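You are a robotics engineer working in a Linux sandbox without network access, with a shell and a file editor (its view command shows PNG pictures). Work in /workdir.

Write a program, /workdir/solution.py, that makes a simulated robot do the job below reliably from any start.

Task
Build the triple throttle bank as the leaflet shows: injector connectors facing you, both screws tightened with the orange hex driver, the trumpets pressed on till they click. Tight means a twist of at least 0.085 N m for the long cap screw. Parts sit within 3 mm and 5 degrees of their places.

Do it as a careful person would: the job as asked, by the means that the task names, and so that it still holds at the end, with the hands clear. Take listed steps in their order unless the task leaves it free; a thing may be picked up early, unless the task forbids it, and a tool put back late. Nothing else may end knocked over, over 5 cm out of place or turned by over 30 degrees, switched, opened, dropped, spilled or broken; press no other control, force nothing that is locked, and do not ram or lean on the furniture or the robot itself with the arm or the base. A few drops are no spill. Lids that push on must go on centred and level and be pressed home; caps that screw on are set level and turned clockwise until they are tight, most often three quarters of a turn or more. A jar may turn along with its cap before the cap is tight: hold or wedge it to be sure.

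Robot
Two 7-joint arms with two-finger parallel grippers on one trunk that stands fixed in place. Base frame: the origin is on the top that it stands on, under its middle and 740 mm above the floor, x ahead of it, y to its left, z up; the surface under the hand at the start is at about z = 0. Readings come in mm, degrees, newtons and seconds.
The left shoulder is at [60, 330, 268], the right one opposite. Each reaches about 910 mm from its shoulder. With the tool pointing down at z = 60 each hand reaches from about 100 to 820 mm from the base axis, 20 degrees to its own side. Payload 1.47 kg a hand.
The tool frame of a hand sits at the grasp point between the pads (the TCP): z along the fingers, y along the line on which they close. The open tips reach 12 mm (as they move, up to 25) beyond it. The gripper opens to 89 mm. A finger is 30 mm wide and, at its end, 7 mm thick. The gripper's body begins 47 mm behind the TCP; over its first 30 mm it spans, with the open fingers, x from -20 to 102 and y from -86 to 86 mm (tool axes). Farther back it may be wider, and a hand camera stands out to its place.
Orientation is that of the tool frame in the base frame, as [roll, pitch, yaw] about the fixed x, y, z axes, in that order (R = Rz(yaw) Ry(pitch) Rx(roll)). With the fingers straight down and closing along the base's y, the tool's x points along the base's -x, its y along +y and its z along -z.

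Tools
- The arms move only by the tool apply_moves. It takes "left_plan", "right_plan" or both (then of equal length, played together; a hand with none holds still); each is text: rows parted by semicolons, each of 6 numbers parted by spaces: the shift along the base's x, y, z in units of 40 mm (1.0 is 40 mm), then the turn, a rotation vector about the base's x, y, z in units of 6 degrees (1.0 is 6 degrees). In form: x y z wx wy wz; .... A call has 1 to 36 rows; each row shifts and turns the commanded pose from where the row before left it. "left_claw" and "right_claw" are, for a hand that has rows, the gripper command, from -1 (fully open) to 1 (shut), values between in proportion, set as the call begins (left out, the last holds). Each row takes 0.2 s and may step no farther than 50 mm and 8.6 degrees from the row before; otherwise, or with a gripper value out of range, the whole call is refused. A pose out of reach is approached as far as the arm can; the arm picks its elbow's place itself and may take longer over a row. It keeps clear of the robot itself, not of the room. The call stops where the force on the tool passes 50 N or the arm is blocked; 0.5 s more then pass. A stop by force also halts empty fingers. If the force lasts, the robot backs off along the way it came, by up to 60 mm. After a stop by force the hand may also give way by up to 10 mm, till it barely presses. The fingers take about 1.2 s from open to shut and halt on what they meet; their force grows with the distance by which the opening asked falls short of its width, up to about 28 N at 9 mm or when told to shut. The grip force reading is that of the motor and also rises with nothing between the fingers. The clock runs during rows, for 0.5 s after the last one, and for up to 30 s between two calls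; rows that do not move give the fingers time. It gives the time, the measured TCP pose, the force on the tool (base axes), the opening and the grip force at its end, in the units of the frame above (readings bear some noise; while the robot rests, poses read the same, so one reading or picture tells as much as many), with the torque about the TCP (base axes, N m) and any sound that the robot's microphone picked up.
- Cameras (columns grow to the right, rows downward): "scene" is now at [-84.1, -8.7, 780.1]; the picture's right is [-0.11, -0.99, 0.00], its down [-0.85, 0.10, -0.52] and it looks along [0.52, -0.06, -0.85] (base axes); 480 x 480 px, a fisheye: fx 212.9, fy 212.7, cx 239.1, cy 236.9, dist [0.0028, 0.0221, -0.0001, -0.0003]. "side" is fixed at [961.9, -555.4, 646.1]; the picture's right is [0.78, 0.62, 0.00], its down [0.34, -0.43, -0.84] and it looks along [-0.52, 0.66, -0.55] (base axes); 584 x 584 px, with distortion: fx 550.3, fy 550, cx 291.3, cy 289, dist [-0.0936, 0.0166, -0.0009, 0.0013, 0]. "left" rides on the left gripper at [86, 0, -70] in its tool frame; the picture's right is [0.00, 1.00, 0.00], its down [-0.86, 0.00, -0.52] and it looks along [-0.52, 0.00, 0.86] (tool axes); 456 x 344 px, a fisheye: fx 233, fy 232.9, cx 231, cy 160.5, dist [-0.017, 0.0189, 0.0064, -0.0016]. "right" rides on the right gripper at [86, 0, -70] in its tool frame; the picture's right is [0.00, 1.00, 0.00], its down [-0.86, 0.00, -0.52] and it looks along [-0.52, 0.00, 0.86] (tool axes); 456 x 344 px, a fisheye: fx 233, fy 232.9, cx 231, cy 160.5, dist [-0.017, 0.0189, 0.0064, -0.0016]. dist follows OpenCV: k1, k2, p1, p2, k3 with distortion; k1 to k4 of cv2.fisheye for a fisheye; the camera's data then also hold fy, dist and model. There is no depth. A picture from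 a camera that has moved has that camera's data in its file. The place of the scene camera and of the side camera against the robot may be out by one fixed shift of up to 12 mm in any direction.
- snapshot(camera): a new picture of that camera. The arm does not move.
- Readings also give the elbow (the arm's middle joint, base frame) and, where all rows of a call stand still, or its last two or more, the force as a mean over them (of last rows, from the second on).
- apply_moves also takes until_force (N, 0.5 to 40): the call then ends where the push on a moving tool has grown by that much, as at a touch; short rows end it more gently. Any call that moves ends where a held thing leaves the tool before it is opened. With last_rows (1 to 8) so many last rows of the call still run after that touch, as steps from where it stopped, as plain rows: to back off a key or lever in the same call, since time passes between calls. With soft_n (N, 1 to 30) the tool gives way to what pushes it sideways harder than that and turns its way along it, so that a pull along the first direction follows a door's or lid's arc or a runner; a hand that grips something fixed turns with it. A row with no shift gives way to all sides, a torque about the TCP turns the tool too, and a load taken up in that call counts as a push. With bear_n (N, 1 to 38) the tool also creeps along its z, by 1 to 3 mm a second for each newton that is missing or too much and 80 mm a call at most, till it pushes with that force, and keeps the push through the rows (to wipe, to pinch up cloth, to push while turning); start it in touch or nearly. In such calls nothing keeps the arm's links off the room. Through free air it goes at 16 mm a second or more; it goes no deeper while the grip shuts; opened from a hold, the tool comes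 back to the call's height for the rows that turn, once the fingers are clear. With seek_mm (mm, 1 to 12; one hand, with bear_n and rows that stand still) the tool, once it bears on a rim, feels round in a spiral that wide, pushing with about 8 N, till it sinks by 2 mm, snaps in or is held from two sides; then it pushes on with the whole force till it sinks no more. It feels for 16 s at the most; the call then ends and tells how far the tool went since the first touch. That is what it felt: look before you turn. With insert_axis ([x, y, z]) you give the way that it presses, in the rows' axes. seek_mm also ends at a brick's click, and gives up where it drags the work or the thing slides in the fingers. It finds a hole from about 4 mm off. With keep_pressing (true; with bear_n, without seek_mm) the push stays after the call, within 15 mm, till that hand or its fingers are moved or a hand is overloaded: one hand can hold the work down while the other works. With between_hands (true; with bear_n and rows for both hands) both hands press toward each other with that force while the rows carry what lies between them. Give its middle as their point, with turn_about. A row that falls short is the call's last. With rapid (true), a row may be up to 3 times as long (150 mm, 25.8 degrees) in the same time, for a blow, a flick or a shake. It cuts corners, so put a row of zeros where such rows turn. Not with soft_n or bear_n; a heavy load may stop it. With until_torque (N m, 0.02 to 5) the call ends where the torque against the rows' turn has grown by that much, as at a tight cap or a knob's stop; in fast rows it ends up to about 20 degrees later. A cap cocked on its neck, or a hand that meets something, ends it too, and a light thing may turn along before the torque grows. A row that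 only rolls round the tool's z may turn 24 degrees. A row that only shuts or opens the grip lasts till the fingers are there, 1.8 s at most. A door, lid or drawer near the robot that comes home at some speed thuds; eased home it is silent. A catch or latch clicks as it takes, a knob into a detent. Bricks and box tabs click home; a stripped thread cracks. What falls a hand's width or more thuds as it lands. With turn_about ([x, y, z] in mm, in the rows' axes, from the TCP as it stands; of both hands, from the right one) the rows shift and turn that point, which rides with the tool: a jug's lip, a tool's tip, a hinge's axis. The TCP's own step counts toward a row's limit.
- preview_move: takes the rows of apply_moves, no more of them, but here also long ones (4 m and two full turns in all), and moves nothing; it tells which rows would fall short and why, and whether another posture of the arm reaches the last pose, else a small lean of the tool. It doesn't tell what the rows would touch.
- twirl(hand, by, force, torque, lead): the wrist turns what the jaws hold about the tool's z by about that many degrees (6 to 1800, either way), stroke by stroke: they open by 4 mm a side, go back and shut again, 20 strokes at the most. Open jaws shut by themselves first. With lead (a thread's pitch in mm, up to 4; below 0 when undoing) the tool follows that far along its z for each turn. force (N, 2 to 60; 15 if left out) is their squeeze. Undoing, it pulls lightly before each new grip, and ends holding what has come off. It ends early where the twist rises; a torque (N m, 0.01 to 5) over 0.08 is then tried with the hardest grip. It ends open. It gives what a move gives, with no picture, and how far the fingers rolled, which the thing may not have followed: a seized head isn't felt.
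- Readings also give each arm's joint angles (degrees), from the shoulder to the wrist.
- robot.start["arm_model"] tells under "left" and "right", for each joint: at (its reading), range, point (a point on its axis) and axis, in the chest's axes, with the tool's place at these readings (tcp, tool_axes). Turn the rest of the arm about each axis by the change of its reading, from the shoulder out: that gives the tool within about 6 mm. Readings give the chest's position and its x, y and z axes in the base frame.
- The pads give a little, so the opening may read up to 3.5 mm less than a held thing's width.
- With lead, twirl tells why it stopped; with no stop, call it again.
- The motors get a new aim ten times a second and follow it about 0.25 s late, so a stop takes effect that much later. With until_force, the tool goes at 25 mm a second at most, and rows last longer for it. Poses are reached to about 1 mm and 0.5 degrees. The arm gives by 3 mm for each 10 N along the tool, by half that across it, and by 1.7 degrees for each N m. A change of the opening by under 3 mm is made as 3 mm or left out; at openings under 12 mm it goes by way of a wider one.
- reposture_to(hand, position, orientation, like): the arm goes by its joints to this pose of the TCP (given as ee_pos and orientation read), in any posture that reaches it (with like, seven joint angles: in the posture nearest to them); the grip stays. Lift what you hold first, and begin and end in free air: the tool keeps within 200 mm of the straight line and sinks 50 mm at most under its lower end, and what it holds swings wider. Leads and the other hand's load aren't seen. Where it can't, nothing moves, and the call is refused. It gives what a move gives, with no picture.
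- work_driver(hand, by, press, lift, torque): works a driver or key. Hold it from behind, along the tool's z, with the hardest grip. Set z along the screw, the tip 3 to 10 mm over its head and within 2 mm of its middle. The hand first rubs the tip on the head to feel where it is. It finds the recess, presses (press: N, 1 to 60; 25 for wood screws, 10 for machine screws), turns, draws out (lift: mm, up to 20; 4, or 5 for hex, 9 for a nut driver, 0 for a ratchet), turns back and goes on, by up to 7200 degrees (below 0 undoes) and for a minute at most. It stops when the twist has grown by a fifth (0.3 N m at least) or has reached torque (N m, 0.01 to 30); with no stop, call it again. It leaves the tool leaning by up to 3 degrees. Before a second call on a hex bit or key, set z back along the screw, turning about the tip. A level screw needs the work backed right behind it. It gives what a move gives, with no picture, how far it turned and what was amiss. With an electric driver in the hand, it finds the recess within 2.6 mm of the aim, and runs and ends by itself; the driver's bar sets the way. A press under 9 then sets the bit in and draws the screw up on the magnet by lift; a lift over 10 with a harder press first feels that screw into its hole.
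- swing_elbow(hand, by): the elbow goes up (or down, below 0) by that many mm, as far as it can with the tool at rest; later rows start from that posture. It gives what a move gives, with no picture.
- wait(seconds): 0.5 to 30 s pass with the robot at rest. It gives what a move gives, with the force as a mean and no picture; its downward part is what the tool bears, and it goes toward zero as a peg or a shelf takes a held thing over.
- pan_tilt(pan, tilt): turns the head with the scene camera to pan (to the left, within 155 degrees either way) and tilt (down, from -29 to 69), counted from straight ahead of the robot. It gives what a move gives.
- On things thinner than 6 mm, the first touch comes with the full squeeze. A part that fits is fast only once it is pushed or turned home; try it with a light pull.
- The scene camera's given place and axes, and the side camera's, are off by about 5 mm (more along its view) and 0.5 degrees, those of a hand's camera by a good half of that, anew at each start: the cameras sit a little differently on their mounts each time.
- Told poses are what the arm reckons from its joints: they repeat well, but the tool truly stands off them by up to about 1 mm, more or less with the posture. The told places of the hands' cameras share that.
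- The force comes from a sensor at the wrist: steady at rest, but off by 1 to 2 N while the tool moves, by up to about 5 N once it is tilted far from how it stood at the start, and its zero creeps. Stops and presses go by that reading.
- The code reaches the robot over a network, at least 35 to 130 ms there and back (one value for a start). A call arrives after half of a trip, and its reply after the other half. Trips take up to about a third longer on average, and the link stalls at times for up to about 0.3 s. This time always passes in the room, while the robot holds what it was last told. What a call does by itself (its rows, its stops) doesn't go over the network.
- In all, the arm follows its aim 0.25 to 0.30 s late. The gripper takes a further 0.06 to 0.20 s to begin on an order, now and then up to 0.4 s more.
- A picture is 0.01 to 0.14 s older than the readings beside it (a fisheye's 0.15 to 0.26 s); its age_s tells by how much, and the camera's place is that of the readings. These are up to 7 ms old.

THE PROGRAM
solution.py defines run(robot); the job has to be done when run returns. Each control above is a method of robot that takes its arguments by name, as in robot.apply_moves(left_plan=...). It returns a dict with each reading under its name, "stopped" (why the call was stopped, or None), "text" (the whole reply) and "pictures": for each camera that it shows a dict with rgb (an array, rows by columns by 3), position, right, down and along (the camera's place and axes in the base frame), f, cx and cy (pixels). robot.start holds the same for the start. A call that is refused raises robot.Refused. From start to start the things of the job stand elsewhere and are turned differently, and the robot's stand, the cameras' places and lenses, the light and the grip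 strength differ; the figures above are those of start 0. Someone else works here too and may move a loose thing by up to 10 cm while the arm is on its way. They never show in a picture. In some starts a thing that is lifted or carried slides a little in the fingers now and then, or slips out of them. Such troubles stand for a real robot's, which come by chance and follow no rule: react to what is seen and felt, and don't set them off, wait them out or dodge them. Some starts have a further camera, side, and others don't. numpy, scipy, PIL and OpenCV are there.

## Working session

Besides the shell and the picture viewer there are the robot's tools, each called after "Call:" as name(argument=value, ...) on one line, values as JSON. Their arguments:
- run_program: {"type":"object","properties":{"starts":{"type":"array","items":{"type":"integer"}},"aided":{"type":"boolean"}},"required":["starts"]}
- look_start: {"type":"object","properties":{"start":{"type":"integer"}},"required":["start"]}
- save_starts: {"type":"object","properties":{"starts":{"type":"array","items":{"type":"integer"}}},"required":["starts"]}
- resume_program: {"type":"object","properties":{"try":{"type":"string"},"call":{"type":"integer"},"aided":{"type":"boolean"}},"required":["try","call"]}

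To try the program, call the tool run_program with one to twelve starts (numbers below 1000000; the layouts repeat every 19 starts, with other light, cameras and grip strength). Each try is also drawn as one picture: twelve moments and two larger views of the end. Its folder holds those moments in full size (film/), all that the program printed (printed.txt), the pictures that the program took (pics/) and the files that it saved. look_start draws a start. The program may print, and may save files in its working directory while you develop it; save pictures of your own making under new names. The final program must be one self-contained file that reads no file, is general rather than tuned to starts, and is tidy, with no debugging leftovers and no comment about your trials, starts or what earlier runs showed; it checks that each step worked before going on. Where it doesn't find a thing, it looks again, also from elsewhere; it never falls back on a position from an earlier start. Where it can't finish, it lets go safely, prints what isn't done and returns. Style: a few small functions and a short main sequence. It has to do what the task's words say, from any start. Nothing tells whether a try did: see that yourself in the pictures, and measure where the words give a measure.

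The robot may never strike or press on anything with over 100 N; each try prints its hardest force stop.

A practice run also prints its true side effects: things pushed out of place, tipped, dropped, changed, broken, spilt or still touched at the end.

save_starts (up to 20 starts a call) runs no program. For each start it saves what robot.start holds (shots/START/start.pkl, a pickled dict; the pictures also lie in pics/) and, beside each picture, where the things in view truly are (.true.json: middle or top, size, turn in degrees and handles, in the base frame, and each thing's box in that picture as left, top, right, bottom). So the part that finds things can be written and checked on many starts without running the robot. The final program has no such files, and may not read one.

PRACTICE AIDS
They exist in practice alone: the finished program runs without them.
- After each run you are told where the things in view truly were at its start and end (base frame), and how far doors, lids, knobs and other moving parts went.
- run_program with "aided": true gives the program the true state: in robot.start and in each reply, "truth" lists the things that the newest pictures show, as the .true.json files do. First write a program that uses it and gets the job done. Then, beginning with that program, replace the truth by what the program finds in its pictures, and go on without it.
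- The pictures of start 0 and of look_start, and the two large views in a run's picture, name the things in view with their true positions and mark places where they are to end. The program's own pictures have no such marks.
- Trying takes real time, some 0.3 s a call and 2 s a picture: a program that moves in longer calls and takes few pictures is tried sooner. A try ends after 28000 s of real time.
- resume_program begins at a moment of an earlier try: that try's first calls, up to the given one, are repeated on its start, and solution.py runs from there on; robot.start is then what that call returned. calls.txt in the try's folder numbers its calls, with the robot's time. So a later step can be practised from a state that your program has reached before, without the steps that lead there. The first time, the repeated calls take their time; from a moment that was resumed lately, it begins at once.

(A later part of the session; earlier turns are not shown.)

View /workdir/runs/053_start55/film.png

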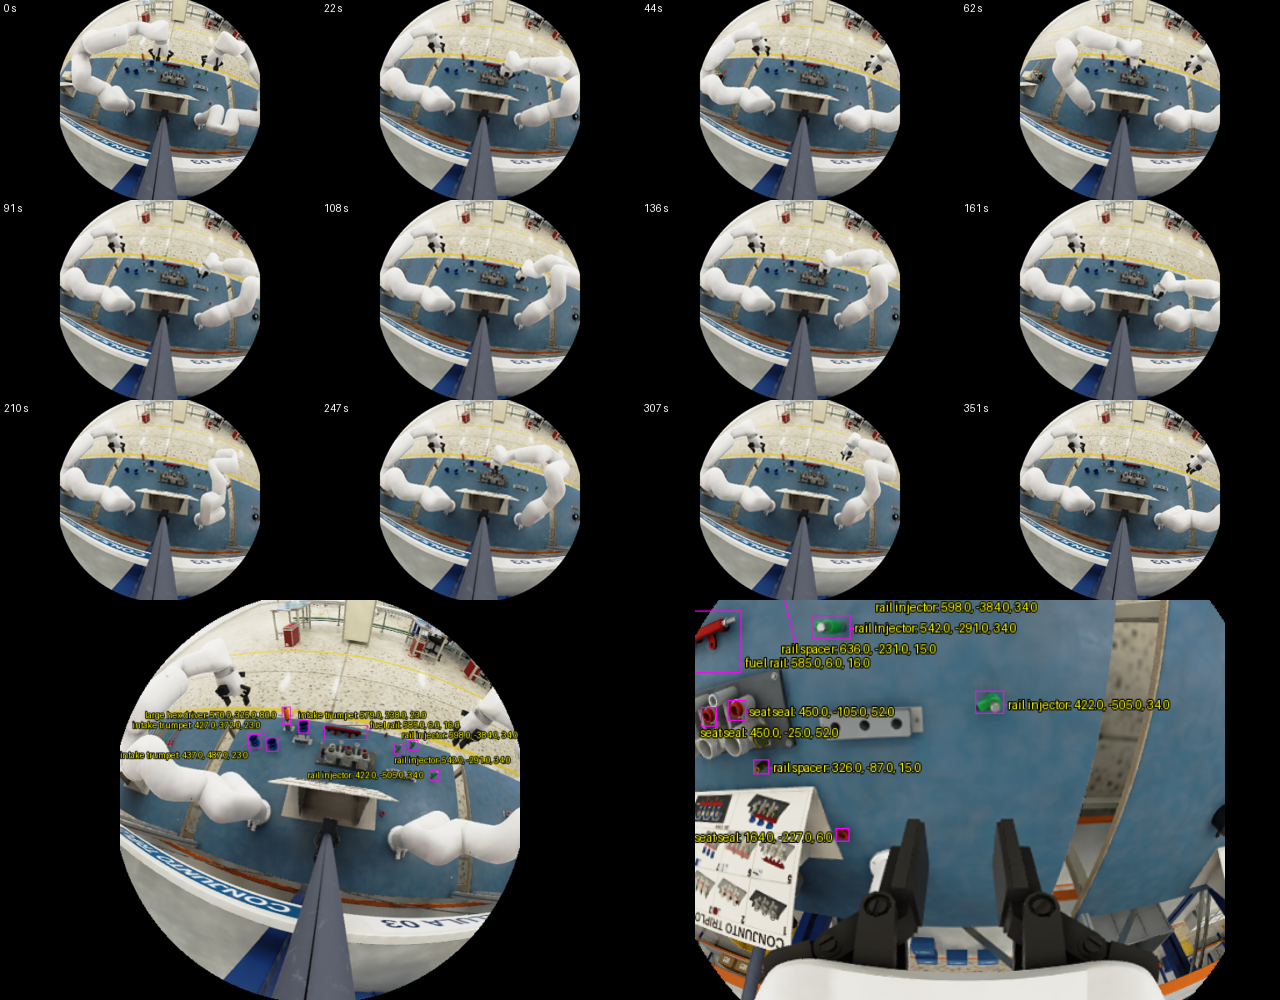

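```bash
cd /workdir; cat src/a_geometry.py src/b_things.py src/c_vision.py src/d_search.py
```

```text
"""Builds the triple throttle bank: seals, injectors, spacers, rail, screws, trumpets.

Poses are 4 x 4 matrices in the base frame; lengths are in mm, angles in degrees.
"""
from collections import namedtuple
from contextlib import contextmanager, suppress
from copy import copy
from itertools import product

import cv2
import numpy as np
from numpy.linalg import inv, norm
from scipy.spatial.distance import cdist
from scipy.spatial.transform import Rotation


class Trouble(Exception):
    """A step that did not work."""


class Dropped(Trouble):
    """The held part has left the hand."""


# ---------------------------------------------------------------- geometry

def pose(x=0, y=0, z=0, rx=0, ry=0, rz=0):
    """A shift and a turn (as a rotation vector)."""
    T = np.eye(4)
    T[:3, :3] = cv2.Rodrigues(np.radians([float(rx), ry, rz]))[0]
    T[:3, 3] = x, y, z
    return T


def apply(T, points):
    return np.asarray(points, float) @ T[:3, :3].T + T[:3, 3]


def place(T):
    return T[:3, 3]


def heading(T):
    return np.degrees(np.arctan2(T[1, 0], T[0, 0]))


def slant(T):
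    """How far a pose's z axis is from upright, either way up."""
    return np.degrees(np.arccos(min(1, abs(T[2, 2]))))


def turn_between(a, b):
    """The rotation vector, in base axes, that turns pose a into pose b."""
    return Rotation.from_matrix(b[:3, :3] @ a[:3, :3].T).as_rotvec(degrees=True)


def wrap(angle):
    return (angle + 180) % 360 - 180


def highest(scored):
    return max(scored, key=lambda entry: entry[0])


def circle(r, z, x=0, y=0, n=24):
    a = np.arange(n) * 2 * np.pi / n
    return np.c_[x + r * np.cos(a), y + r * np.sin(a), np.full(n, z)]


def tube(r, z0, z1, x=0, y=0, n=24):
    return np.vstack([circle(r, z0, x, y, n), circle(r, z1, x, y, n)])


def block(xs, ys, zs):
    return np.array(list(product(xs, ys, zs)), float)


def rim(r, z, x=0, y=0, bright_inside=True):
    """A round edge as pairs of points, with its brighter side to the left."""
    points = circle(r, z, x, y, int(12 + 1.5 * r))[::1 if bright_inside else -1]
    return np.stack([points, np.roll(points, -1, 0)], 1)


# ---------------------------------------------------------------- the things

BENCH_RGB = np.array([54, 82, 100])
# The mix of R, G, B that brings a colour out, and its bounds in (log R/G, log B/G).
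COLOURS = {
    "red": ((1, -1, 0), (0.4, -0.5), (9, 0.7)),
    "green": ((-0.4, 1, -0.6), (-9, -9), (-0.5, -0.25)),
    "brass": ((0.5, 0.5, -1), (-0.42, -9), (0.6, -0.12)),
    "blue": ((0, -1.2, 1), (-9, 0.42), (0.2, 9)),
    "orange": ((1, 0, -1), (0.3, -9), (9, -0.25)),
    "grey": ((0.33, 0.33, 0.33), (-0.16, -0.16), (0.16, 0.16)),
    "steel": ((1, 0, -1), (-0.28, -0.16), (0.16, 0.3)),
    "black": ((-0.6, -0.2, -0.2), None, None),
    "bench": (None, (-0.6, 0.03), (-0.2, 0.33)),
}

ANY_YAW = range(-180, 180, 15)
Part = namedtuple("Part", "kind pose score", defaults=[1])
# The finger tips' height on a part, its width, the opening asked, and the turns and shifts to choose from.
Grip = namedtuple("Grip", "tips width squeeze yaws shifts", defaults=(0, ANY_YAW, (0, -7, 7)))


class Kind:
    """A part's looks, as it stands upright, and how it is held.

    solids are the convex pieces in its colour, and faint those that give no clear outline as it stands;
    front and back are pieces in other colours that show before and behind them; marks are the edges
    on its faces; sunk is how deep it stands in a holder.
    """

    def __init__(self, name, colour, grip, solids, front=(), back=(), faint=(), marks=(), headings=(0,), sunk=0):
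        self.name, self.colour, self.grip, self.marks, self.sunk = name, colour, grip, marks, sunk
        self.solids, self.front, self.back, self.coloured = solids, front, back, [*solids, *faint]
        self.pieces = [*self.coloured, *front, *back]
        self.corners = np.vstack(self.pieces)
        self.height, self.span = self.corners[:, 2].max(), np.ptp(self.corners[:, :2], axis=0).max()
        self.rests = [pose(z=4 if sunk else 0, rz=a) for a in headings]
        self.round = len(headings) == 1
        self.freedom = (4, 4, 0, 0, 0, 0 if self.round else 8)
        self.standing, self.frame, self.poise, self.fallen = self, np.eye(4), np.eye(4), []

    def lies(self, at, height, width, tilt=90, roll=90, tips=1, arc=180, colour=None, poise=np.eye(4)):
        """Adds a way of lying, as a kind whose x runs toward the side that is to come up.

        The point of the part that is given lies at a height over that kind's origin, where it is gripped;
        that x points within an arc either side of ahead. When it is stood up again, it is let go
        off its place by poise, and settles by itself.
        """
        frame = pose(z=height, ry=tilt) @ pose(rz=roll) @ pose(*np.negative(at))
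        groups = [[apply(frame, piece) for piece in group] for group in (self.coloured, self.front, self.back)]
        kind = Kind(f"fallen {self.name}", colour or self.colour, Grip(tips, width, self.grip.squeeze), *groups,
                    headings=range(-arc, arc, 5 if max(self.span, self.height) > 100 else 15))
        kind.standing, kind.frame, kind.poise = self, frame, poise
        if self.span > 100:  # one end may rest on something
            kind.freedom = (4, 4, 3, 3, 0, 8)
        self.fallen.append(kind)

    def edges(self, view, T):
        return np.vstack([view.outline(self.solids, T, self.front), *self.marks])

    def sure_edges(self, view, T):
        """The edges that show whatever stands behind the part."""
        return np.vstack(self.marks) if self.marks and self.colour in ("brass", "grey") else self.edges(view, T)


SEAL = Kind("seal", "red", Grip(3.5, 22, 20.5), [tube(12.5, 0, 12)])
CONNECTOR = pose(z=35.15, ry=-22)
INJECTOR = Kind("injector", "green", Grip(55, 12, yaws=range(-90, 91, 15)),
                [tube(9.85, 22.7, 50.5), apply(CONNECTOR, block((4, 23.5), (-5.9, 5.9), (-4.25, 4.25)))],
                [tube(5.8, 49.5, 68), apply(CONNECTOR, block((23.5, 23.6), (-4.5, 4.5), (-5.5, 2.75)))],
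                [tube(8, 0, 20)], headings=range(0, 360, 20))
SPACER = Kind("spacer", "brass", Grip(14, 14.6), [tube(7.3, 0, 30)],
              marks=[rim(7.4, 29.7), rim(3.3, 29.7, bright_inside=False)])
RAIL = Kind("rail", "red", Grip(17, 18, 0, (-90, 90), range(-40, 41, 10)),
            [block((-8.4, 8.4), (y, y + 17), (15, 31.5)) for y in range(-102, 102, 17)]
            + [np.vstack([tube(8.7, 0, 5, 25, y), block([0], (y - 8.7, y + 8.7), (0, 5))]) for y in (-40, 40)],
            back=[tube(6, 17, 29, 0, y) for y in (-106, 112, 124)],
            faint=[tube(11, 0, 15, 0, y) for y in (-80, 0, 80)]
            + [block((0, 8), (y - 8, y + 8), (0, 15)) for y in (-40, 40)],
            marks=[rim(3.6, 4.5, 25, y, False) for y in (-40, 40)], headings=range(0, 360, 5))
SCREW = Kind("screw", "grey", Grip(42, 10, shifts=[-6]), [tube(3, 0, 28)], faint=[tube(3, 28, 45), tube(5, 45, 51)],
             marks=[rim(2.9, 50.5, bright_inside=False)], sunk=26)
DRIVER = Kind("driver", "orange", Grip(89, 27, 0, range(-120, 181, 60), [0]),
              [np.vstack([circle(r, z, n=6) for r, z in ((8.2, 73), (15.5, 87), (15.5, 145.5), (13.5, 151))])],
              back=[tube(3, 0, 73)], marks=[rim(8.7, 151.6, bright_inside=False)],
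              headings=range(0, 360, 40), sunk=50)
BIT = Kind("bit", "black", None, [tube(2.9, 0, 55)])
TRUMPET = Kind("trumpet", "blue", Grip(28, 53.6, shifts=[0]),
               [tube(24.2, 0, 13), tube(20, 13, 43), tube(26.8, 43.3, 46)])

SEAL.lies((0, 0, 8), 12.5, 22, arc=90, poise=pose(rx=15))
INJECTOR.lies((7, 0, 42), 9.85, 33, poise=pose(ry=-4))
INJECTOR.lies((7, 0, 42), 9.85, 33, roll=-90, poise=pose(ry=-4))
INJECTOR.lies((0, 0, 40), 21.8, 19.7, tilt=69, roll=0, tips=12, poise=pose(ry=-4))
SPACER.lies((0, 0, 25), 7.3, 14.6, arc=90)
RAIL.lies((13, 40, 4), 24, 17.4, tilt=94, roll=180, tips=24, poise=pose(ry=-18))
RAIL.lies((30, 40, 16.5), 15, 17.4, tilt=180, roll=180, tips=15)
SCREW.lies((0, 0, 48), 5, 10, tilt=87.5, colour="steel", poise=pose(z=13))
DRIVER.lies((0, 0, 105), 13.5, 30, poise=pose(z=13))
TRUMPET.lies((0, 0, 38), 26.5, 53.6, tilt=86.7, tips=8, poise=pose(rx=15))
TRUMPET.lies((0, 0, 24), 22, 48.4, tilt=180, tips=22)

PLATE = 12  # the height of the body's base plate
SEATS = [(0, y) for y in (-80, 0, 80)]
POSTS = [(25, y) for y in (-40, 40)]
BORES = [(-50, y) for y in (-80, 0, 80)]
BODY_EDGES = np.vstack(
    [rim(16.6, 49, *at) for at in SEATS] + [rim(8.1, 44, *at, False) for at in SEATS]
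    + [rim(11.6, 66, *at) for at in POSTS] + [rim(2.85, 59, *at, False) for at in POSTS]
    + [rim(20.55, 83.5, *at) for at in BORES] + [rim(16.7, 83.5, *at, False) for at in BORES])


def reach_of_tips(width):
    """How far the finger tips stand beyond the TCP at an opening."""
    return np.sqrt(55 ** 2 - (width / 2 - 8.9) ** 2) - 30


def finger_boxes(width):
    """The fingers and their links, in tool axes."""
    tip = reach_of_tips(width)
    return [((-x, x), sorted([side * width / 2, side * (width / 2 + thick)]), (-85, tip - short))
            for x, thick, short in ((15, 8, 0), (15, 14, 14), (15, 32, 48), (9, 56 - 0.11 * width, 60))
            for side in (-1, 1)]


def hand_boxes(width):
    """The fingers, the gripper's body and the camera, in tool axes."""
    return finger_boxes(width) + [((-30, 30), (-53, 53), (-90, -47)), ((-38, 38), (-53, 53), (-160, -90)),
                                  ((-46, 46), (-46, 46), (-250, -150)),
                                  ((-63, 0), (-20, 20), (-140, -83)), ((0, 104), (-18, 18), (-150, -68))]


# ---------------------------------------------------------------- pictures

class View:
    """A hand camera's picture, white-balanced on the bench top."""

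    def __init__(self, picture, arm):
        self.arm, self.tool = arm, arm.tool
        self.focal = np.array([picture["f"], picture["fy"]])
        self.centre = np.array([picture["cx"], picture["cy"]])
        self.bend = np.r_[picture["dist"][::-1], 1]
        self.told = pose(*picture["position"])
        axes = np.array([picture[k] for k in ("right", "down", "along")], float).T
        self.told[:3, :3] = Rotation.from_matrix(axes).as_matrix()
        rgb = cv2.GaussianBlur(picture["rgb"].astype(np.float32), (0, 0), 0.7)
        r, g, b = np.moveaxis(rgb, 2, 0)
        bench = (b > 1.3 * r) & (g > 1.15 * r) & (b < 1.55 * g) & (g > 25)
        self.rgb = rgb * np.float32(BENCH_RGB / np.median(rgb[bench], 0)) if bench.any() else rgb
        level = np.log(self.rgb + 6)
        self.tint = level[..., ::2] - level[..., 1:2]
        rows, columns = np.indices(r.shape)
        lens = np.hypot(columns - self.centre[0], rows - self.centre[1]) < 1.05 * self.focal[0]
        hand = self.draw([block(*b) for b in finger_boxes(arm.width)], self.tool)
        self.clear = cv2.erode(np.uint8(lens & ~hand & (rows < 0.85 * len(r))), np.ones((5, 5)),
                               borderValue=0) > 0

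    @property
    def eye(self):
        return self.told @ self.arm.lens_fix

    def project(self, points):
        p = apply(inv(self.eye), points)
        r = np.hypot(p[..., 0], p[..., 1]) + 1e-9
        angle = np.arctan2(r, p[..., 2])
        scale = angle * np.polyval(self.bend, np.minimum(angle, 1.3) ** 2) / r
        return p[..., :2] * scale[..., None] * self.focal + self.centre

    def on_level(self, pixel, z):
        """Where the ray through a pixel meets the height z."""
        d = (pixel - self.centre) / self.focal
        angle = r = norm(d) + 1e-9
        for _ in range(6):
            angle = r / np.polyval(self.bend, angle ** 2)
        ray = self.eye[:3, :3] @ np.r_[np.sin(angle) * d / r, np.cos(angle)]
        return place(self.eye) + ray * (z - self.eye[2, 3]) / min(ray[2], -1e-3)

    def mask(self, colour):
        low, high = COLOURS[colour][1:]
        return (cv2.inRange(self.tint, low, high) > 0) & self.clear

    def channel(self, colour):
        return self.rgb @ np.float32(COLOURS[colour][0])

    def draw(self, solids, T):
        canvas = np.zeros(self.rgb.shape[:2], np.uint8)
        for solid in solids:
            corners = np.int32(self.project(apply(T, solid)) * 8)
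            cv2.fillConvexPoly(canvas, cv2.convexHull(corners), 1, shift=3)
        return canvas > 0

    def coverage(self, part):
        """The share of a part's outline that shows its colour."""
        drawn = self.draw(part.kind.coloured, part.pose) & self.clear
        return np.count_nonzero(self.mask(part.kind.colour) & drawn) / max(30, np.count_nonzero(drawn))

    def without(self, parts):
        """The view with those parts masked out."""
        view = copy(self)
        for part in parts:
            view.clear = view.clear & ~self.draw(part.kind.pieces, part.pose)
        return view

    def outline(self, solids, T, front=()):
        """The border of what shows of convex solids behind others, as pairs of points in their frame."""
        edges = []
        for solid, shows in [(s, True) for s in solids] + [(s, False) for s in front]:
            corners = np.float32(self.project(apply(T, solid)))
            order = cv2.convexHull(corners, clockwise=shows, returnPoints=False)[:, 0]
            for i, j in zip(order, np.roll(order, -1)):
                run = np.linspace(solid[i], solid[j], 2 + int(norm(corners[i] - corners[j]) / 3))
                edges += zip(run, run[1:])
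        edges, shown = np.array(edges), self.draw(solids, T) & ~self.draw(front, T)
        pixel, outward = self.edge_pixels(apply(T, edges))
        return edges[sample(shown, pixel - 2 * outward) > 0.5 + sample(shown, pixel + 2.5 * outward)]

    def edge_pixels(self, edges):
        """Each edge's middle in the picture and the way to its darker side."""
        along = self.project(edges[:, 1]) - self.project(edges[:, 0])
        along /= norm(along, axis=1, keepdims=True) + 1e-9
        return self.project(edges.mean(1)), along[:, ::-1] * [-1, 1]


def sample(image, pixels):
    pixels = np.float32(pixels)
    flat = pixels.ndim == 2
    values = cv2.remap(np.float32(image), pixels[None] if flat else pixels, None, cv2.INTER_LINEAR)
    return values[0] if flat else values


def nearest_edges(image, pixel, outward, reach):
    """How far outward the picture falls most steeply, and how steeply."""
    steps = np.arange(-reach - 1, reach + 1.01, 0.5)
    profile = sample(image, pixel[:, None] + steps[:, None] * outward[:, None])
    slope, steps = profile[:, :-2] - profile[:, 2:], steps[2:-2]
    before, here, after = slope[:, :-2], slope[:, 1:-1], slope[:, 2:]
    peaks = np.where((here >= before) & (here > after), np.maximum(here, 0), 0)
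    best = np.arange(len(pixel)), (peaks * np.exp(-0.5 * (steps / reach) ** 2)).argmax(1)
    fine = 0.25 * (before - after)[best] / np.minimum((before - 2 * here + after)[best], -1e-6)
    return steps[best[1]] + np.clip(fine, -0.5, 0.5), peaks[best]


def fit(views, edges_of, colour, T, freedom, axes=None, reach=6, lens=0):
    """Moves the pose T till its edges lie on those in the pictures.

    freedom is the spread allowed in each shift and turn about axes; with lens, the camera's
    mount is fitted too. Returns the pose and the share of edges that were found.
    """
    axes = pose(*place(T)) if axes is None else axes
    spread = np.r_[freedom, np.multiply(lens, [4, 4, 4, 1, 1, 1]), 0.3] + 1e-5
    images, total = [view.channel(colour) for view in views], np.zeros(13)
    for reach in np.round(2 * np.geomspace(reach, 2, 7)) / 2:
        rows = []
        for view, image in zip(views, images):
            edges = apply(T, edges_of(view, T))
            if len(edges) == 0:
                continue
            pixel, outward = view.edge_pixels(edges)
            points = edges.mean(1)
            pull = np.stack([((view.project(points + e) - pixel) * outward).sum(1) * 10
                             for e in 0.1 * np.eye(3)], 1)
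            own, camera = (np.c_[pull @ F[:3, :3],
                                 np.radians(np.cross(points - place(F), pull) @ F[:3, :3])]
                           for F in (axes, view.eye))
            offset, strength = nearest_edges(image, pixel, outward, reach)
            table = np.c_[own, -camera, np.ones(len(own)), offset - total[12], strength]
            rows += list(table[sample(view.clear, pixel) > 0.9])
        if len(rows) < 8:
            return T, 0.0
        rows = np.array(rows)
        J, offset, strength = rows[:, :13], rows[:, 13], rows[:, 14]
        strength = np.clip(strength / max(2, 0.6 * np.percentile(strength, 75)), 0, 1)
        weight = 3 * strength / (1 + (offset / (0.4 * reach)) ** 2) ** 2
        step = np.linalg.solve(J.T @ (J * weight[:, None]) + np.diag(spread ** -2),
                               J.T @ (weight * offset) - total / spread ** 2)
        total += step
        T = axes @ pose(*step[:6]) @ inv(axes) @ T
        if lens:
            views[0].arm.lens_fix = views[0].arm.lens_fix @ pose(*step[6:12])
    return T, np.mean((strength > 0.4) & (abs(offset) < 1.2))


def overlap(a, b):
    return np.count_nonzero(a & b) / max(1, np.count_nonzero(a | b))


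def centroid(mask):
    m = cv2.moments(np.uint8(mask), True)
    return np.array([m["m10"], m["m01"]]) / max(1, m["m00"])


def blobs(view, colour):
    """The patches of a colour, with their holes filled; an injector's top may cut its connector off."""
    gap = 11 if colour == INJECTOR.colour else 3
    mask = cv2.morphologyEx(np.uint8(view.mask(colour)), cv2.MORPH_CLOSE, np.ones((gap, gap)))
    for contour in cv2.findContours(mask, cv2.RETR_EXTERNAL, cv2.CHAIN_APPROX_SIMPLE)[0]:
        if cv2.contourArea(contour) > 25:
            yield cv2.drawContours(np.zeros_like(mask), [contour], 0, 1, -1) > 0


def recognise(view, kind, blob, floor):
    """The part at rest that best explains a patch; its score tells how well, by area and by edges."""
    def cover(T):
        free = ~view.draw(kind.front, T)
        return overlap(blob & (free | coloured), view.draw(kind.solids, T) & view.clear & free)

    guesses, coloured, middle = [], view.mask(kind.colour), np.vstack(kind.solids).mean(0)
    for T in kind.rests:
        z = apply(T, middle)[2] + floor
        seen = view.on_level(centroid(blob), z)
        T = pose(*(seen - apply(T, middle))) @ T
        drawn = view.draw(kind.solids, T)
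        if 0.4 < np.count_nonzero(blob) / max(1, np.count_nonzero(drawn)) < 1.8:
            guesses.append(pose(*(seen - view.on_level(centroid(drawn), z))) @ T)
    fits = [fit([view], kind.edges, kind.colour, T, kind.freedom, T, reach=4)
            for T in sorted(guesses, key=cover)[-6:] if cover(T) > 0.35]
    if not fits:
        return Part(kind, None, 0)
    part = fit_part([view], Part(kind, highest((cover(T) + share, T) for T, share in fits)[1]), reach=3)
    return part._replace(score=0.6 * cover(part.pose) + 0.4 * part.score - 0.07 * (kind is not kind.standing))


def fit_part(views, part, freedom=None, **options):
    """A part moved onto its edges in the pictures; its score is the share of them found."""
    kind = part.kind
    return Part(kind, *fit(views, kind.sure_edges, kind.colour, part.pose, freedom or kind.freedom, part.pose,
                           **options))


# ---------------------------------------------------------------- finding things on the bench

CELL = 2.0
GRID = np.stack(np.meshgrid(np.arange(100, 700, CELL), np.arange(-660, 660, CELL), indexing="ij"), -1)


def flatten(view, image, z):
    """A picture laid out on the grid at the height z."""
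    return sample(image * view.clear, view.project(np.dstack([GRID, np.full(GRID.shape[:2], z)])))


def best_pose(layers, headings):
    """The place and heading at which the spots of all layers score highest."""
    best = (-np.inf, None)
    for a in headings:
        score = sum(np.roll(image, -np.rint(apply(pose(rz=a), [*spot, 0])[:2] / CELL).astype(int), (0, 1))
                    for image, spots in layers for spot in spots)
        at = np.unravel_index(score.argmax(), score.shape)
        best = max(best, (score[at], pose(*GRID[at], rz=a)), key=lambda b: b[0])
    return best


def ring_response(flat, rings):
    """How strongly the grid shows rings of (radius, weight) round each cell."""
    distance = CELL * np.hypot(*np.mgrid[-14:15, -14:15])
    bands = [(abs(distance - r) < 1.6, weight) for r, weight in rings]
    return cv2.filter2D(flat, -1, sum(weight * band / band.sum() for band, weight in bands))


def fit_body(views, T, freedom=(9, 9, 0, 0, 0, 3), **options):
    return fit(views, lambda view, T: BODY_EDGES, "grey", T, freedom, **options)


def find_body(views):
    """The throttle body, known by the bright rims of its bores, seats and posts."""
    found = []
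    for view in views:
        grey, layers = view.channel("grey") * view.mask("grey"), []
        for z, r, spots in ((83.5, 18.6, BORES), (49, 14, SEATS), (66, 9.5, POSTS)):
            response = ring_response(flatten(view, grey, z), ((r, 1), (r - 6, -0.5), (r + 6, -0.5)))
            layers.append((np.minimum(cv2.dilate(response, np.ones((2, 2))), 40), spots))
        score, T = best_pose(layers, range(0, 360, 3))
        found.append((score, *fit_body([view], T, reach=3)))
    score, T, share = max(found, key=lambda f: f[0] * f[2])
    return T if share > 0.45 else None


def find_leaflet(views, bare):
    """The leaflet, known by its white front edge and the bare bench round it."""
    white = sum(flatten(view, view.mask("grey") & (view.channel("grey") > 110), 0) for view in views)
    inside = np.float32(np.minimum(white, 1) - 2 * bare)
    front, side = np.linspace(-204, 204, 14), np.linspace(-20, 90, 4)
    layers = [(inside, [(91, y) for y in front] + list(product(side, (-205, 205)))),
              (np.float32(bare), [(101, y) for y in front] + list(product(side, (-215, 215))))]
    layers = [(cv2.blur(image, (4, 4)), spots) for image, spots in layers]
    rough = heading(best_pose(layers, range(-60, 61, 4))[1])
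    score, T = best_pose(layers, rough + np.arange(-3, 3.1))
    return T if score > 22 else None


def on_bench(view, blob, body):
    """Whether a patch is wholly in view and borders on the bare bench or the front of the body's base."""
    near = (cv2.dilate(np.uint8(blob), np.ones((13, 13))) > 0) & ~blob
    ground = view.mask("bench") | view.draw([block((-24, 45), (-154, 150), [PLATE])], body)
    return view.clear[near].mean() > 0.9 and ground[near].mean() > 0.2


def find_screws(views, spots):
    """The screws among the spots: from every side a head shows a dark recess in a bright ring."""
    def shade(view, r):
        return sample(view.channel("grey"), view.project(spots[:, None] + circle(r, 0, n=8))).mean(1) + 9

    contrast, screws = np.min([np.log(shade(view, 4) / shade(view, 1.2)) for view in views], 0), []
    while contrast.max() > 0.25:
        head = spots[contrast.argmax()]
        contrast[norm(spots - head, axis=1) < 12] = 0
        screws.append(fit_part(views, Part(SCREW, pose(*head) @ pose(z=-SCREW.height)), (1, 1, 0, 0, 0, 0), reach=3))
    return [screw for screw in screws if screw.score > 0.4]
```

```bash
cd /workdir; cat src/e_arm.py src/f_cell.py
```

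```text
# ---------------------------------------------------------------- the arms

CAMERA_MOUNT = np.array([86.2, 0, -70])
JOINT_RANGES = [(-120, 120), (-65, 65), (-110, 110), (0, 172), (-90, 90), (12, 140), (-162, 162)]
ELBOW_LIMIT = -88  # a sign hangs behind the robot
STAGE = 45  # with a load the robot declines wider swings of a joint, or takes ways of its own


def down(x, y, z, yaw=0, lean=0):
    """A tool pose with the fingers down; with lean they point away from the camera's side."""
    return pose(x, y, z, rz=yaw) @ pose(rx=180) @ pose(ry=-lean)


def raised(T, by):
    return pose(z=by) @ T


def gap_to_boxes(points, boxes):
    low, high = np.transpose(boxes, (2, 0, 1))[:, :, None]
    beyond = np.maximum(low - points, points - high)
    return (norm(np.maximum(beyond, 0), axis=2) + np.minimum(beyond.max(2), 0)).min(initial=99)


def gap_to_rod(points, a, b, radius):
    along = np.clip((points - a) @ (b - a) / ((b - a) @ (b - a)), 0, 1)
    return norm(points - a - along[:, None] * (b - a), axis=1).min(initial=999) - radius


class Arm:
    def __init__(self, cell, name):
        self.cell, self.name, self.side = cell, name, 1 if name == "left" else -1
        model, chest = cell.reply["arm_model"][name], pose(*cell.reply["chest position"])
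        chest[:3, :3] = np.transpose(cell.reply["chest axes"])
        self.angles0, self.tool0 = np.array(model["at"]), chest @ pose(*model["tcp"])
        self.tool0[:3, :3] = chest[:3, :3] @ np.transpose(model["tool_axes"])
        self.points0 = apply(chest, model["point"])
        self.axes0 = model["axis"] @ chest[:3, :3].T / norm(model["axis"], axis=1, keepdims=True)
        self.lens_fix, self.offsets = np.eye(4), []
        self.body = self.held = None

    def read(self, what):
        return np.array(self.cell.reply[f"{self.name}_{what}"], float)

    @property
    def width(self):
        return float(self.read("width"))

    @property
    def tool(self):
        """The tool's pose, in the frame of the camera's readings."""
        T = pose(*(self.read("ee_pos") - np.mean(self.offsets or [0], 0)))
        T[:3, :3] = Rotation.from_euler("xyz", self.read("orientation"), degrees=True).as_matrix()
        return T

    @property
    def load(self):
        """The box round the held part, in tool axes."""
        if self.held is None:
            return []
        points = apply(self.held.pose, self.held.kind.corners)
        return [np.c_[points.min(0), points.max(0)]]

    @property
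    def carried(self):
        """The held part, in the base frame."""
        return self.held._replace(pose=self.tool @ self.held.pose)

    def azimuth(self, T):
        x, y, _ = place(T) - self.points0[1]
        return np.degrees(np.arctan2(y, x))

    def joints(self, angles):
        """The tool's pose and each joint's point and axis."""
        T, points, axes = np.eye(4), [], []
        for point, axis, angle in zip(self.points0, self.axes0, angles - self.angles0):
            points.append(apply(T, point))
            axes.append(T[:3, :3] @ axis)
            turn = pose(0, 0, 0, *axis * angle)
            turn[:3, 3] = point - apply(turn, point)
            T = T @ turn
        return T @ self.tool0, np.array(points), np.array(axes)

    def solve(self, tool, first):
        """The joint angles for a tool pose with the first joint given, if there are any."""
        inward = -self.side * self.azimuth(tool)
        q = np.array([first, 0, inward - first, 125, 0, 55, inward + self.side * heading(tool)])
        for _ in range(25):
            T, points, axes = self.joints(q)
            error = np.r_[(place(tool) - place(T)) / 5, turn_between(T, tool)]
            if abs(error).max() < 0.03:
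                return wrap(q) if all(low < a < high for a, (low, high) in zip(wrap(q), JOINT_RANGES)) else None
            J = np.c_[np.radians(np.cross(axes, place(T) - points)) / 5, axes][1:].T
            step = np.linalg.solve(J.T @ J + 1e-3 * np.eye(6), J.T @ error)
            q[1:] += step * min(1, 25 / abs(step).max())
        return None

    def hand_room(self, tool, width=None):
        """The gap to the things on the bench, of the hand as it is or of the bare hand at an opening."""
        points = apply(inv(tool), self.cell.obstacles)
        points = points[norm(points - (0, 0, -50), axis=1) < 230]
        return gap_to_boxes(points, hand_boxes(width) if width else hand_boxes(self.width) + self.load)

    def link_room(self, angles):
        """The gap between the arm's links and the tall things round it."""
        tool, p, a = self.joints(angles)
        housing = p[1] - 78 * self.side * a[1]
        rods = [(p[1], housing, 54), (housing, housing + 0.45 * (p[2] - housing), 62),
                (p[1], p[2], 52), (p[3], p[4], 56), (p[4] - 45 * a[5], p[4] + 45 * a[5], 48),
                (p[4], apply(tool, (0, 0, -240)), 48)]
        tall = self.cell.obstacles[self.cell.obstacles[:, 2] > 110]
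        behind = p[3, 0] - 60 * abs(a[3, 0]) - ELBOW_LIMIT
        return min(behind, *(gap_to_rod(tall, *rod) for rod in rods))

    def posture(self, tool):
        """The usual joint angles for a tool pose, or others that leave the links more room."""
        least = 55 if self.held and self.held.kind is DRIVER else 30  # driving swings the shoulder inward
        usual, best = max(least, -0.6 * self.side * self.azimuth(tool)), (4, None)
        for first in usual + np.array([0, 15, -15, 30, -30, 50, -50]):
            q = self.solve(tool, first)
            if q is not None:
                best = max(best, (self.link_room(q), q), key=lambda b: b[0])
            if best[0] > 18:
                break
        return best[1]

    def way_room(self, way):
        """The least gap on a way by the joints, its two ends apart."""
        stops = np.vstack([np.linspace(a, b, 3 + int(abs(b - a).max() / 3))
                           for a, b in zip(way, way[1:])])
        tools = [self.joints(q)[0] for q in stops]
        low = 55 + max([box[2][1] for box in self.load], default=25)
        gaps = [min(self.hand_room(T), self.link_room(q) + 5, T[2, 3] - low) for T, q in zip(tools, stops)]
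        for end in (0, -1):
            gaps[:] = [max(g, 20) if g > min(gaps[end], 8) - 1 and norm(place(T) - place(tools[end])) < 40
                       else g for g, T in zip(gaps, tools)]
        return min(gaps)

    def routes(self, goal):
        yield [goal]
        for z in (150, 200, 260, 340):
            start, end = ([raised(T, z - T[2, 3])] * int(z > T[2, 3] + 10) for T in (self.tool, goal))
            yield start + end + [goal]
            yield start + [down(420, 330 * self.side, z)] + end + [goal]
        for x, y in ((60, 60), (80, 0), (60, -60)):  # out from under something
            yield [pose(x, y, 20) @ self.tool, down(420, 330 * self.side, 200), raised(goal, 40), goal]

    def way_to(self, goal):
        """The joint angles along the first route to a pose that is well clear of everything, if any is."""
        best = (2, None)
        for route in self.routes(goal):
            way = [self.read("joint angles"), *map(self.posture, route)]
            if all(q is not None for q in way):
                best = highest([best, (self.way_room(way), way)])
            if best[0] > 17:
                break
        return best[1]

    def travel(self, goal):
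        way = self.way_to(goal)
        if way is None:
            raise Trouble(f"the {self.name} hand has no free way to {place(goal).round()}")
        for a, b in zip(way, way[1:]):
            stages = 1 + int(abs(b - a).max() / STAGE) * bool(self.held)
            for q in np.linspace(a, b, 1 + stages)[1:]:
                self.reposture(q)

    def reposture(self, angles):
        T = self.joints(angles)[0]
        orientation = Rotation.from_matrix(T[:3, :3]).as_euler("xyz", degrees=True)
        if self.cell.call("reposture_to", hand=self.name, position=place(T).tolist(),
                          orientation=orientation.tolist(), like=angles.tolist()):
            raise Trouble(self.cell.reply["stopped"])

    def move(self, goal, step=30, **options):
        """Goes straight to a pose; tells why it stopped, if it did."""
        shift, turn = place(goal) - place(self.tool), turn_between(self.tool, goal)
        turn[abs(turn) < 0.3] = 0
        rows = min(36, 1 + int(max(norm(shift) / step, norm(turn) / 8)))
        row = " ".join(f"{v:.5f}" for v in np.r_[shift / 40, turn / 6] / rows)
        return self.cell.call("apply_moves", **{f"{self.name}_plan": ";".join([row] * rows)}, **options)

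    def settle(self, goal):
        """Goes gently to a pose and makes up for what it falls short by."""
        for share in (1, 0.7, 0.5, 0.4, 0.4):
            error = place(goal) - place(self.tool)
            if norm(error * (1, 1, 0.3)) < 0.45 and norm(turn_between(self.tool, goal)) < 0.6:
                return
            stopped = self.move(pose(*(share - 1) * error) @ goal, 5, until_force=8)
            if stopped or norm(self.read("contact_force")) > 12:
                raise Trouble(f"the {self.name} hand met something")

    def lower(self, by, force, step=2):
        """Goes down till it pushes with that force; tells whether it did."""
        return bool(self.move(raised(self.tool, -by), step, until_force=force))

    def push(self, force):
        """Pushes straight down and eases off; the aim leans toward the shoulder, as the arm gives outward."""
        way = apply(pose(rz=self.azimuth(self.tool)), (-0.35, 0, -1)) / 1.55
        self.lower(10, 3, 1)
        self.move(pose(*way * (force + 6)) @ self.tool, 1.2, until_force=force - 2)
        self.move(pose(*way * -self.read("contact_force")[2]) @ self.tool, 3)

    def rise(self, by, step=15):
        self.move(raised(self.tool, by), step)

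    def grip(self, width):
        claw = float(np.clip(1 - width / 44.5, -1, 1))
        self.cell.call("apply_moves", **{f"{self.name}_plan": "0 0 0 0 0 0", f"{self.name}_claw": claw})

    def look(self):
        self.cell.call("wait", seconds=0.5)
        picture = self.cell.robot.snapshot(camera=self.name)["pictures"][self.name]
        self.offsets.append(self.read("ee_pos") + self.tool[:3, :3] @ CAMERA_MOUNT - picture["position"])
        return View(picture, self)

    def view_pose(self, point, yaw, distance, lean=0):
        """The tool pose from which the camera sees a point from nearly above."""
        T = down(0, 0, 0, yaw, lean)
        return pose(*(point - apply(T, CAMERA_MOUNT + distance * np.array([-0.3, 0, 0.95])))) @ T

    def park(self):
        goal = down(420, 470 * self.side, 320)
        if norm(place(goal) - place(self.tool)) > 10:
            self.travel(goal)


# ---------------------------------------------------------------- what is known of the bench

Fixture = namedtuple("Fixture", "pose size")
LOOSE = (RAIL, TRUMPET, DRIVER, INJECTOR, SEAL, SPACER, SCREW)
SURVEY = [(400, 420), (560, 420), (560, 100), (400, 100)]
SECOND_SURVEY = [(480, 260), (480, -60), (580, -60)]
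SEARCH = block((360, 490, 620), range(-450, 451, 150), [210])
BENCH = np.array([700, 598])  # how far ahead and aside things can lie
SCREW_BLOCK = 105  # the length of the block that the screws stand in


def sheet(xs, ys, z, spacing=8):
    return block(*(np.linspace(a, b, 2 + int((b - a) / spacing)) for a, b in (xs, ys)), [z])


BODY_TOP = np.vstack([sheet((-92, 45), (-154, 150), PLATE - 2), sheet((-74, -26), (-134, 134), 84)]
                     + [circle(16.6, 49, *at) for at in SEATS] + [circle(11.6, 66, *at) for at in POSTS]
                     + [sheet((-26, x), (y - 4, y + 4), 58) for x, y in POSTS])
WHEEL = [block((-75, -25), (-130, -108), (25, 75))]
LEAFLET_FACE = np.vstack([sheet((-96, 96), (-214, 214), 4, 12),
                          apply(pose(99, ry=60), sheet((-306, 0), (-216, 216), 0, 9))])


def within(T, points, half_x, half_y):
    local = apply(inv(T), points)
    return (abs(local[..., 0]) < half_x) & (abs(local[..., 1]) < half_y)


def coincide(old, new):
    """Whether two parts were seen in one and the same place."""
    return (norm((apply(old.pose, old.kind.corners) - place(new.pose))[:, :2], axis=1).min() < 18
            or old.kind is new.kind and norm(place(old.pose) - place(new.pose)) < 30)


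class Cell:
    """The robot and its picture of the bench."""

    def __init__(self, robot):
        self.robot, self.reply = robot, robot.start
        self.arms = [Arm(self, "right"), Arm(self, "left")]
        self.arm, self.body, self.leaflet, self.holder = self.arms[0], None, None, None
        self.sounds, self.drawn = "", np.zeros(3)
        self.parts, self.built, self.fixtures, self.tried = [], [], [], []
        self.bare = np.zeros(GRID.shape[:2], bool)
        self.update_obstacles()

    def call(self, control, **arguments):
        try:
            self.reply = getattr(self.robot, control)(**arguments)
        except self.robot.Refused as refusal:
            raise Trouble(str(refusal)) from None
        self.sounds += str(self.reply.get("heard") or "")
        if "left the tool" in str(self.reply["stopped"]) and self.arm.held:
            check_hold(self.arm)
            raise Trouble(f"the {self.arm.held.kind.name} has shifted in the fingers")
        return self.reply["stopped"]

    def arm_for(self, T):
        """The arm on the side of a pose, with the other one out of its way."""
        self.arm, other = self.arms[::-1] if T[1, 3] > 0 else self.arms
        other.park()
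        return self.arm

    def update_obstacles(self, without=None):
        clouds = [apply(p.pose, p.kind.corners) for p in self.parts + self.built if p is not without]
        clouds += [apply(f.pose, sheet(*np.outer(f.size, (-0.5, 0.5)), 32)) for f in self.fixtures]
        clouds += [apply(T, cloud) for T, cloud in ((self.body, BODY_TOP), (self.leaflet, LEAFLET_FACE))
                   if T is not None]
        self.obstacles = np.vstack(clouds + [np.empty((0, 3))])

    @contextmanager
    def ignoring(self, part):
        self.update_obstacles(without=part)
        yield
        self.update_obstacles()

    def forget(self, part):
        self.parts = [p for p in self.parts if p is not part]
        self.update_obstacles()

    def renew(self, old, new):
        self.parts.append(new)
        self.forget(old)
        return new

    def add(self, part):
        self.built.append(part)
        self.update_obstacles()

    def find(self, kind):
        """The loose part of a kind that was seen best; it is searched for if none is known."""
        for _ in self.searches(kind):
            found = [(p.score + (p.kind is kind), p) for p in self.parts if p.kind.standing is kind]
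            if found:
                return highest(found)[1]
        raise Trouble(f"no {kind.name} was found")

    def searches(self, kind):
        """Looks for a kind of part from one place after another."""
        yield
        if kind is SCREW:
            for fixture in sorted(self.fixtures, key=lambda f: max(f.size)):
                if max(fixture.size) > 0.8 * SCREW_BLOCK:
                    yield self.scan_for_screws(fixture)
        near = place(self.arm.tool)
        for spot in sorted(SEARCH, key=lambda spot: norm(spot - near) + 999 * (spot[1] * near[1] < 0)):
            with suppress(Trouble):
                self.arm_for(pose(*spot)).travel(down(*spot))
                self.note(self.arm.look(), kind)
            yield

    def scan_for_screws(self, fixture):
        arm, views = self.arm_for(fixture.pose), []
        arm.grip(89)
        for yaw in (-60, 0, 60):
            try:
                arm.travel(down(*place(fixture.pose)[:2], 120, yaw))
                views.append(arm.look())
            except Trouble:
                continue
        if len(views) > 1:
            spots = sheet(*np.outer(fixture.size, (-0.5, 0.5)), SCREW.height + 4, 0.8)
            self.parts += find_screws(views, apply(fixture.pose, spots))
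            self.update_obstacles()

    def free_spots(self, arm):
        """The places in easy reach that lie farthest from everything and from the bench's edges."""
        spots = block(range(400, 650, 30), arm.side * np.arange(60, 520, 30), [0])
        things = np.vstack([self.obstacles, *map(place, self.tried)])
        gaps = np.min([cdist(spots[:, :2], things[:, :2]).min(1), *(BENCH - abs(spots[:, :2])).T], 0)
        return [pose(*spot) for spot in spots[np.argsort(-gaps)[:50]]]

    def on_plate(self, points, margin=0):
        return within(self.body @ pose(-23.5, -2), points, 68.5 + margin, 152 + margin)

    def taken(self, points, margin):
        """Which points lie under the body or the leaflet."""
        return self.on_plate(points, margin) | within(self.leaflet, points, 96 + margin, 210 + margin)

    def is_open(self, point):
        """Whether a point lies on the bench, and neither under the leaflet nor amid the body."""
        return (100 < point[0] and (abs(point[:2]) < BENCH).all() and not within(self.leaflet, point, 93, 207)
                and not within(self.body @ pose(-32), point, 50, 100))

    def sightings(self, view, kind, wanted):
        """The loose parts of a kind in a picture; a wanted kind may also have fallen over."""
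        mounted = view.draw(WHEEL * (kind is SPACER), self.body)
        for part in self.built:
            mounted |= view.draw(part.kind.coloured * (part.kind.colour == kind.colour), part.pose)
        ways = [kind] * (kind is not SCREW) + kind.fallen * (wanted and not (kind.sunk and self.holder is None))
        alike = [p for p in self.parts if kind is SEAL and p.kind.standing is RAIL]
        for blob in blobs(view.without(alike), ways[0].colour) if ways else ():
            if mounted[blob].mean() < 0.3 and on_bench(view, blob, self.body):
                floor = PLATE * self.on_plate(view.on_level(centroid(blob), PLATE + kind.height / 2))
                part = max((recognise(view, way, blob, floor) for way in ways), key=lambda p: p.score)
                if part.score > 0.5 and self.is_open(place(part.pose)):
                    yield part._replace(score=part.score - norm(place(view.eye) - place(part.pose)) / 1000)

    def note(self, view, wanted=None):
        """Brings the list of loose parts up to date with a picture."""
        bench = view.mask("bench")
        drawn = [view.draw(p.kind.solids, p.pose) for p in self.parts]
        self.parts = [p for p, d in zip(self.parts, drawn) if d.sum() < 30 or bench[d].mean() < 0.75]
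        for kind in LOOSE:
            for new in self.sightings(view, kind, kind is wanted):
                rivals = [p for p in self.parts if p.kind.colour == kind.colour and coincide(p, new)]
                if new.score > 0.2 and all(p.kind.standing is kind and p.score < new.score
                                           or kind is RAIL and p.kind.standing is SEAL for p in rivals):
                    self.parts = [p for p in self.parts if not any(p is r for r in rivals)] + [new]
        self.update_obstacles()

    def find_fixtures(self):
        """Whatever else stands on the bench, as boxes."""
        points = np.dstack([GRID, np.zeros(GRID.shape[:2])])
        covered = np.uint8(~self.bare & ~self.taken(points, 8))
        for part in self.parts:
            if part.kind is not DRIVER:
                cells = (apply(part.pose, part.kind.corners)[:, :2] - GRID[0, 0]) / CELL
                cv2.fillConvexPoly(covered, cv2.convexHull(np.int32(cells[:, ::-1])), 0)
        covered = cv2.morphologyEx(covered, cv2.MORPH_OPEN, np.ones((9, 9)))
        self.fixtures = []
        for contour in cv2.findContours(covered, cv2.RETR_EXTERNAL, cv2.CHAIN_APPROX_SIMPLE)[0]:
            middle, size, angle = cv2.minAreaRect(np.float32(GRID[0, 0] + CELL * contour[:, 0, ::-1]))
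            if 25 < min(size) and max(size) < 250 and 250 < middle[0] < 640:
                self.fixtures.append(Fixture(pose(*middle, rz=angle), np.array(size)))
        self.update_obstacles()

    def sweep(self, arm, spots):
        views = []
        for x, y in spots:
            arm.travel(down(x, y * arm.side, 300))
            views.append(arm.look())
        return views

    def map_bench(self, views):
        self.bare = np.max([flatten(view, view.mask("bench"), 0) for view in views], 0) > 0.5
        self.leaflet = find_leaflet(views, self.bare)
        self.update_obstacles()

    def calibrate(self, arm, body):
        """Fits the camera's mount, and the body as this arm sees it, from several sides."""
        views = []
        for y, yaw, distance in ((-90, 0, 125), (0, -70, 170), (0, 0, 210), (0, 70, 170), (90, 0, 125)):
            arm.travel(arm.view_pose(apply(body, (-15, y, 70)), yaw, distance))
            views.append(arm.look())
        for reach in (20, 14, 8, 3):
            body, share = fit_body(views, body, reach=reach, lens=1)
        if share < 0.6:
            raise Trouble("the throttle body is not seen clearly")
        arm.body = self.body = body

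    def survey(self):
        """Each hand looks over its side of the bench and is calibrated on the body."""
        views = []
        self.arms[1].park()
        for arm in self.arms:
            own = self.sweep(arm, SURVEY)
            body = find_body(own)
            if body is None:
                own += self.sweep(arm, SECOND_SURVEY)
                body = find_body(own)
            if body is None:
                raise Trouble("the throttle body was not found")
            views += own
            self.body = body
            self.map_bench(views)
            self.calibrate(arm, body)
            arm.park()
        self.map_bench(views)
        if self.leaflet is None:
            raise Trouble("the leaflet was not found, so the arms cannot keep clear of it")
        for view in views:
            self.note(view)
        self.find_fixtures()
```

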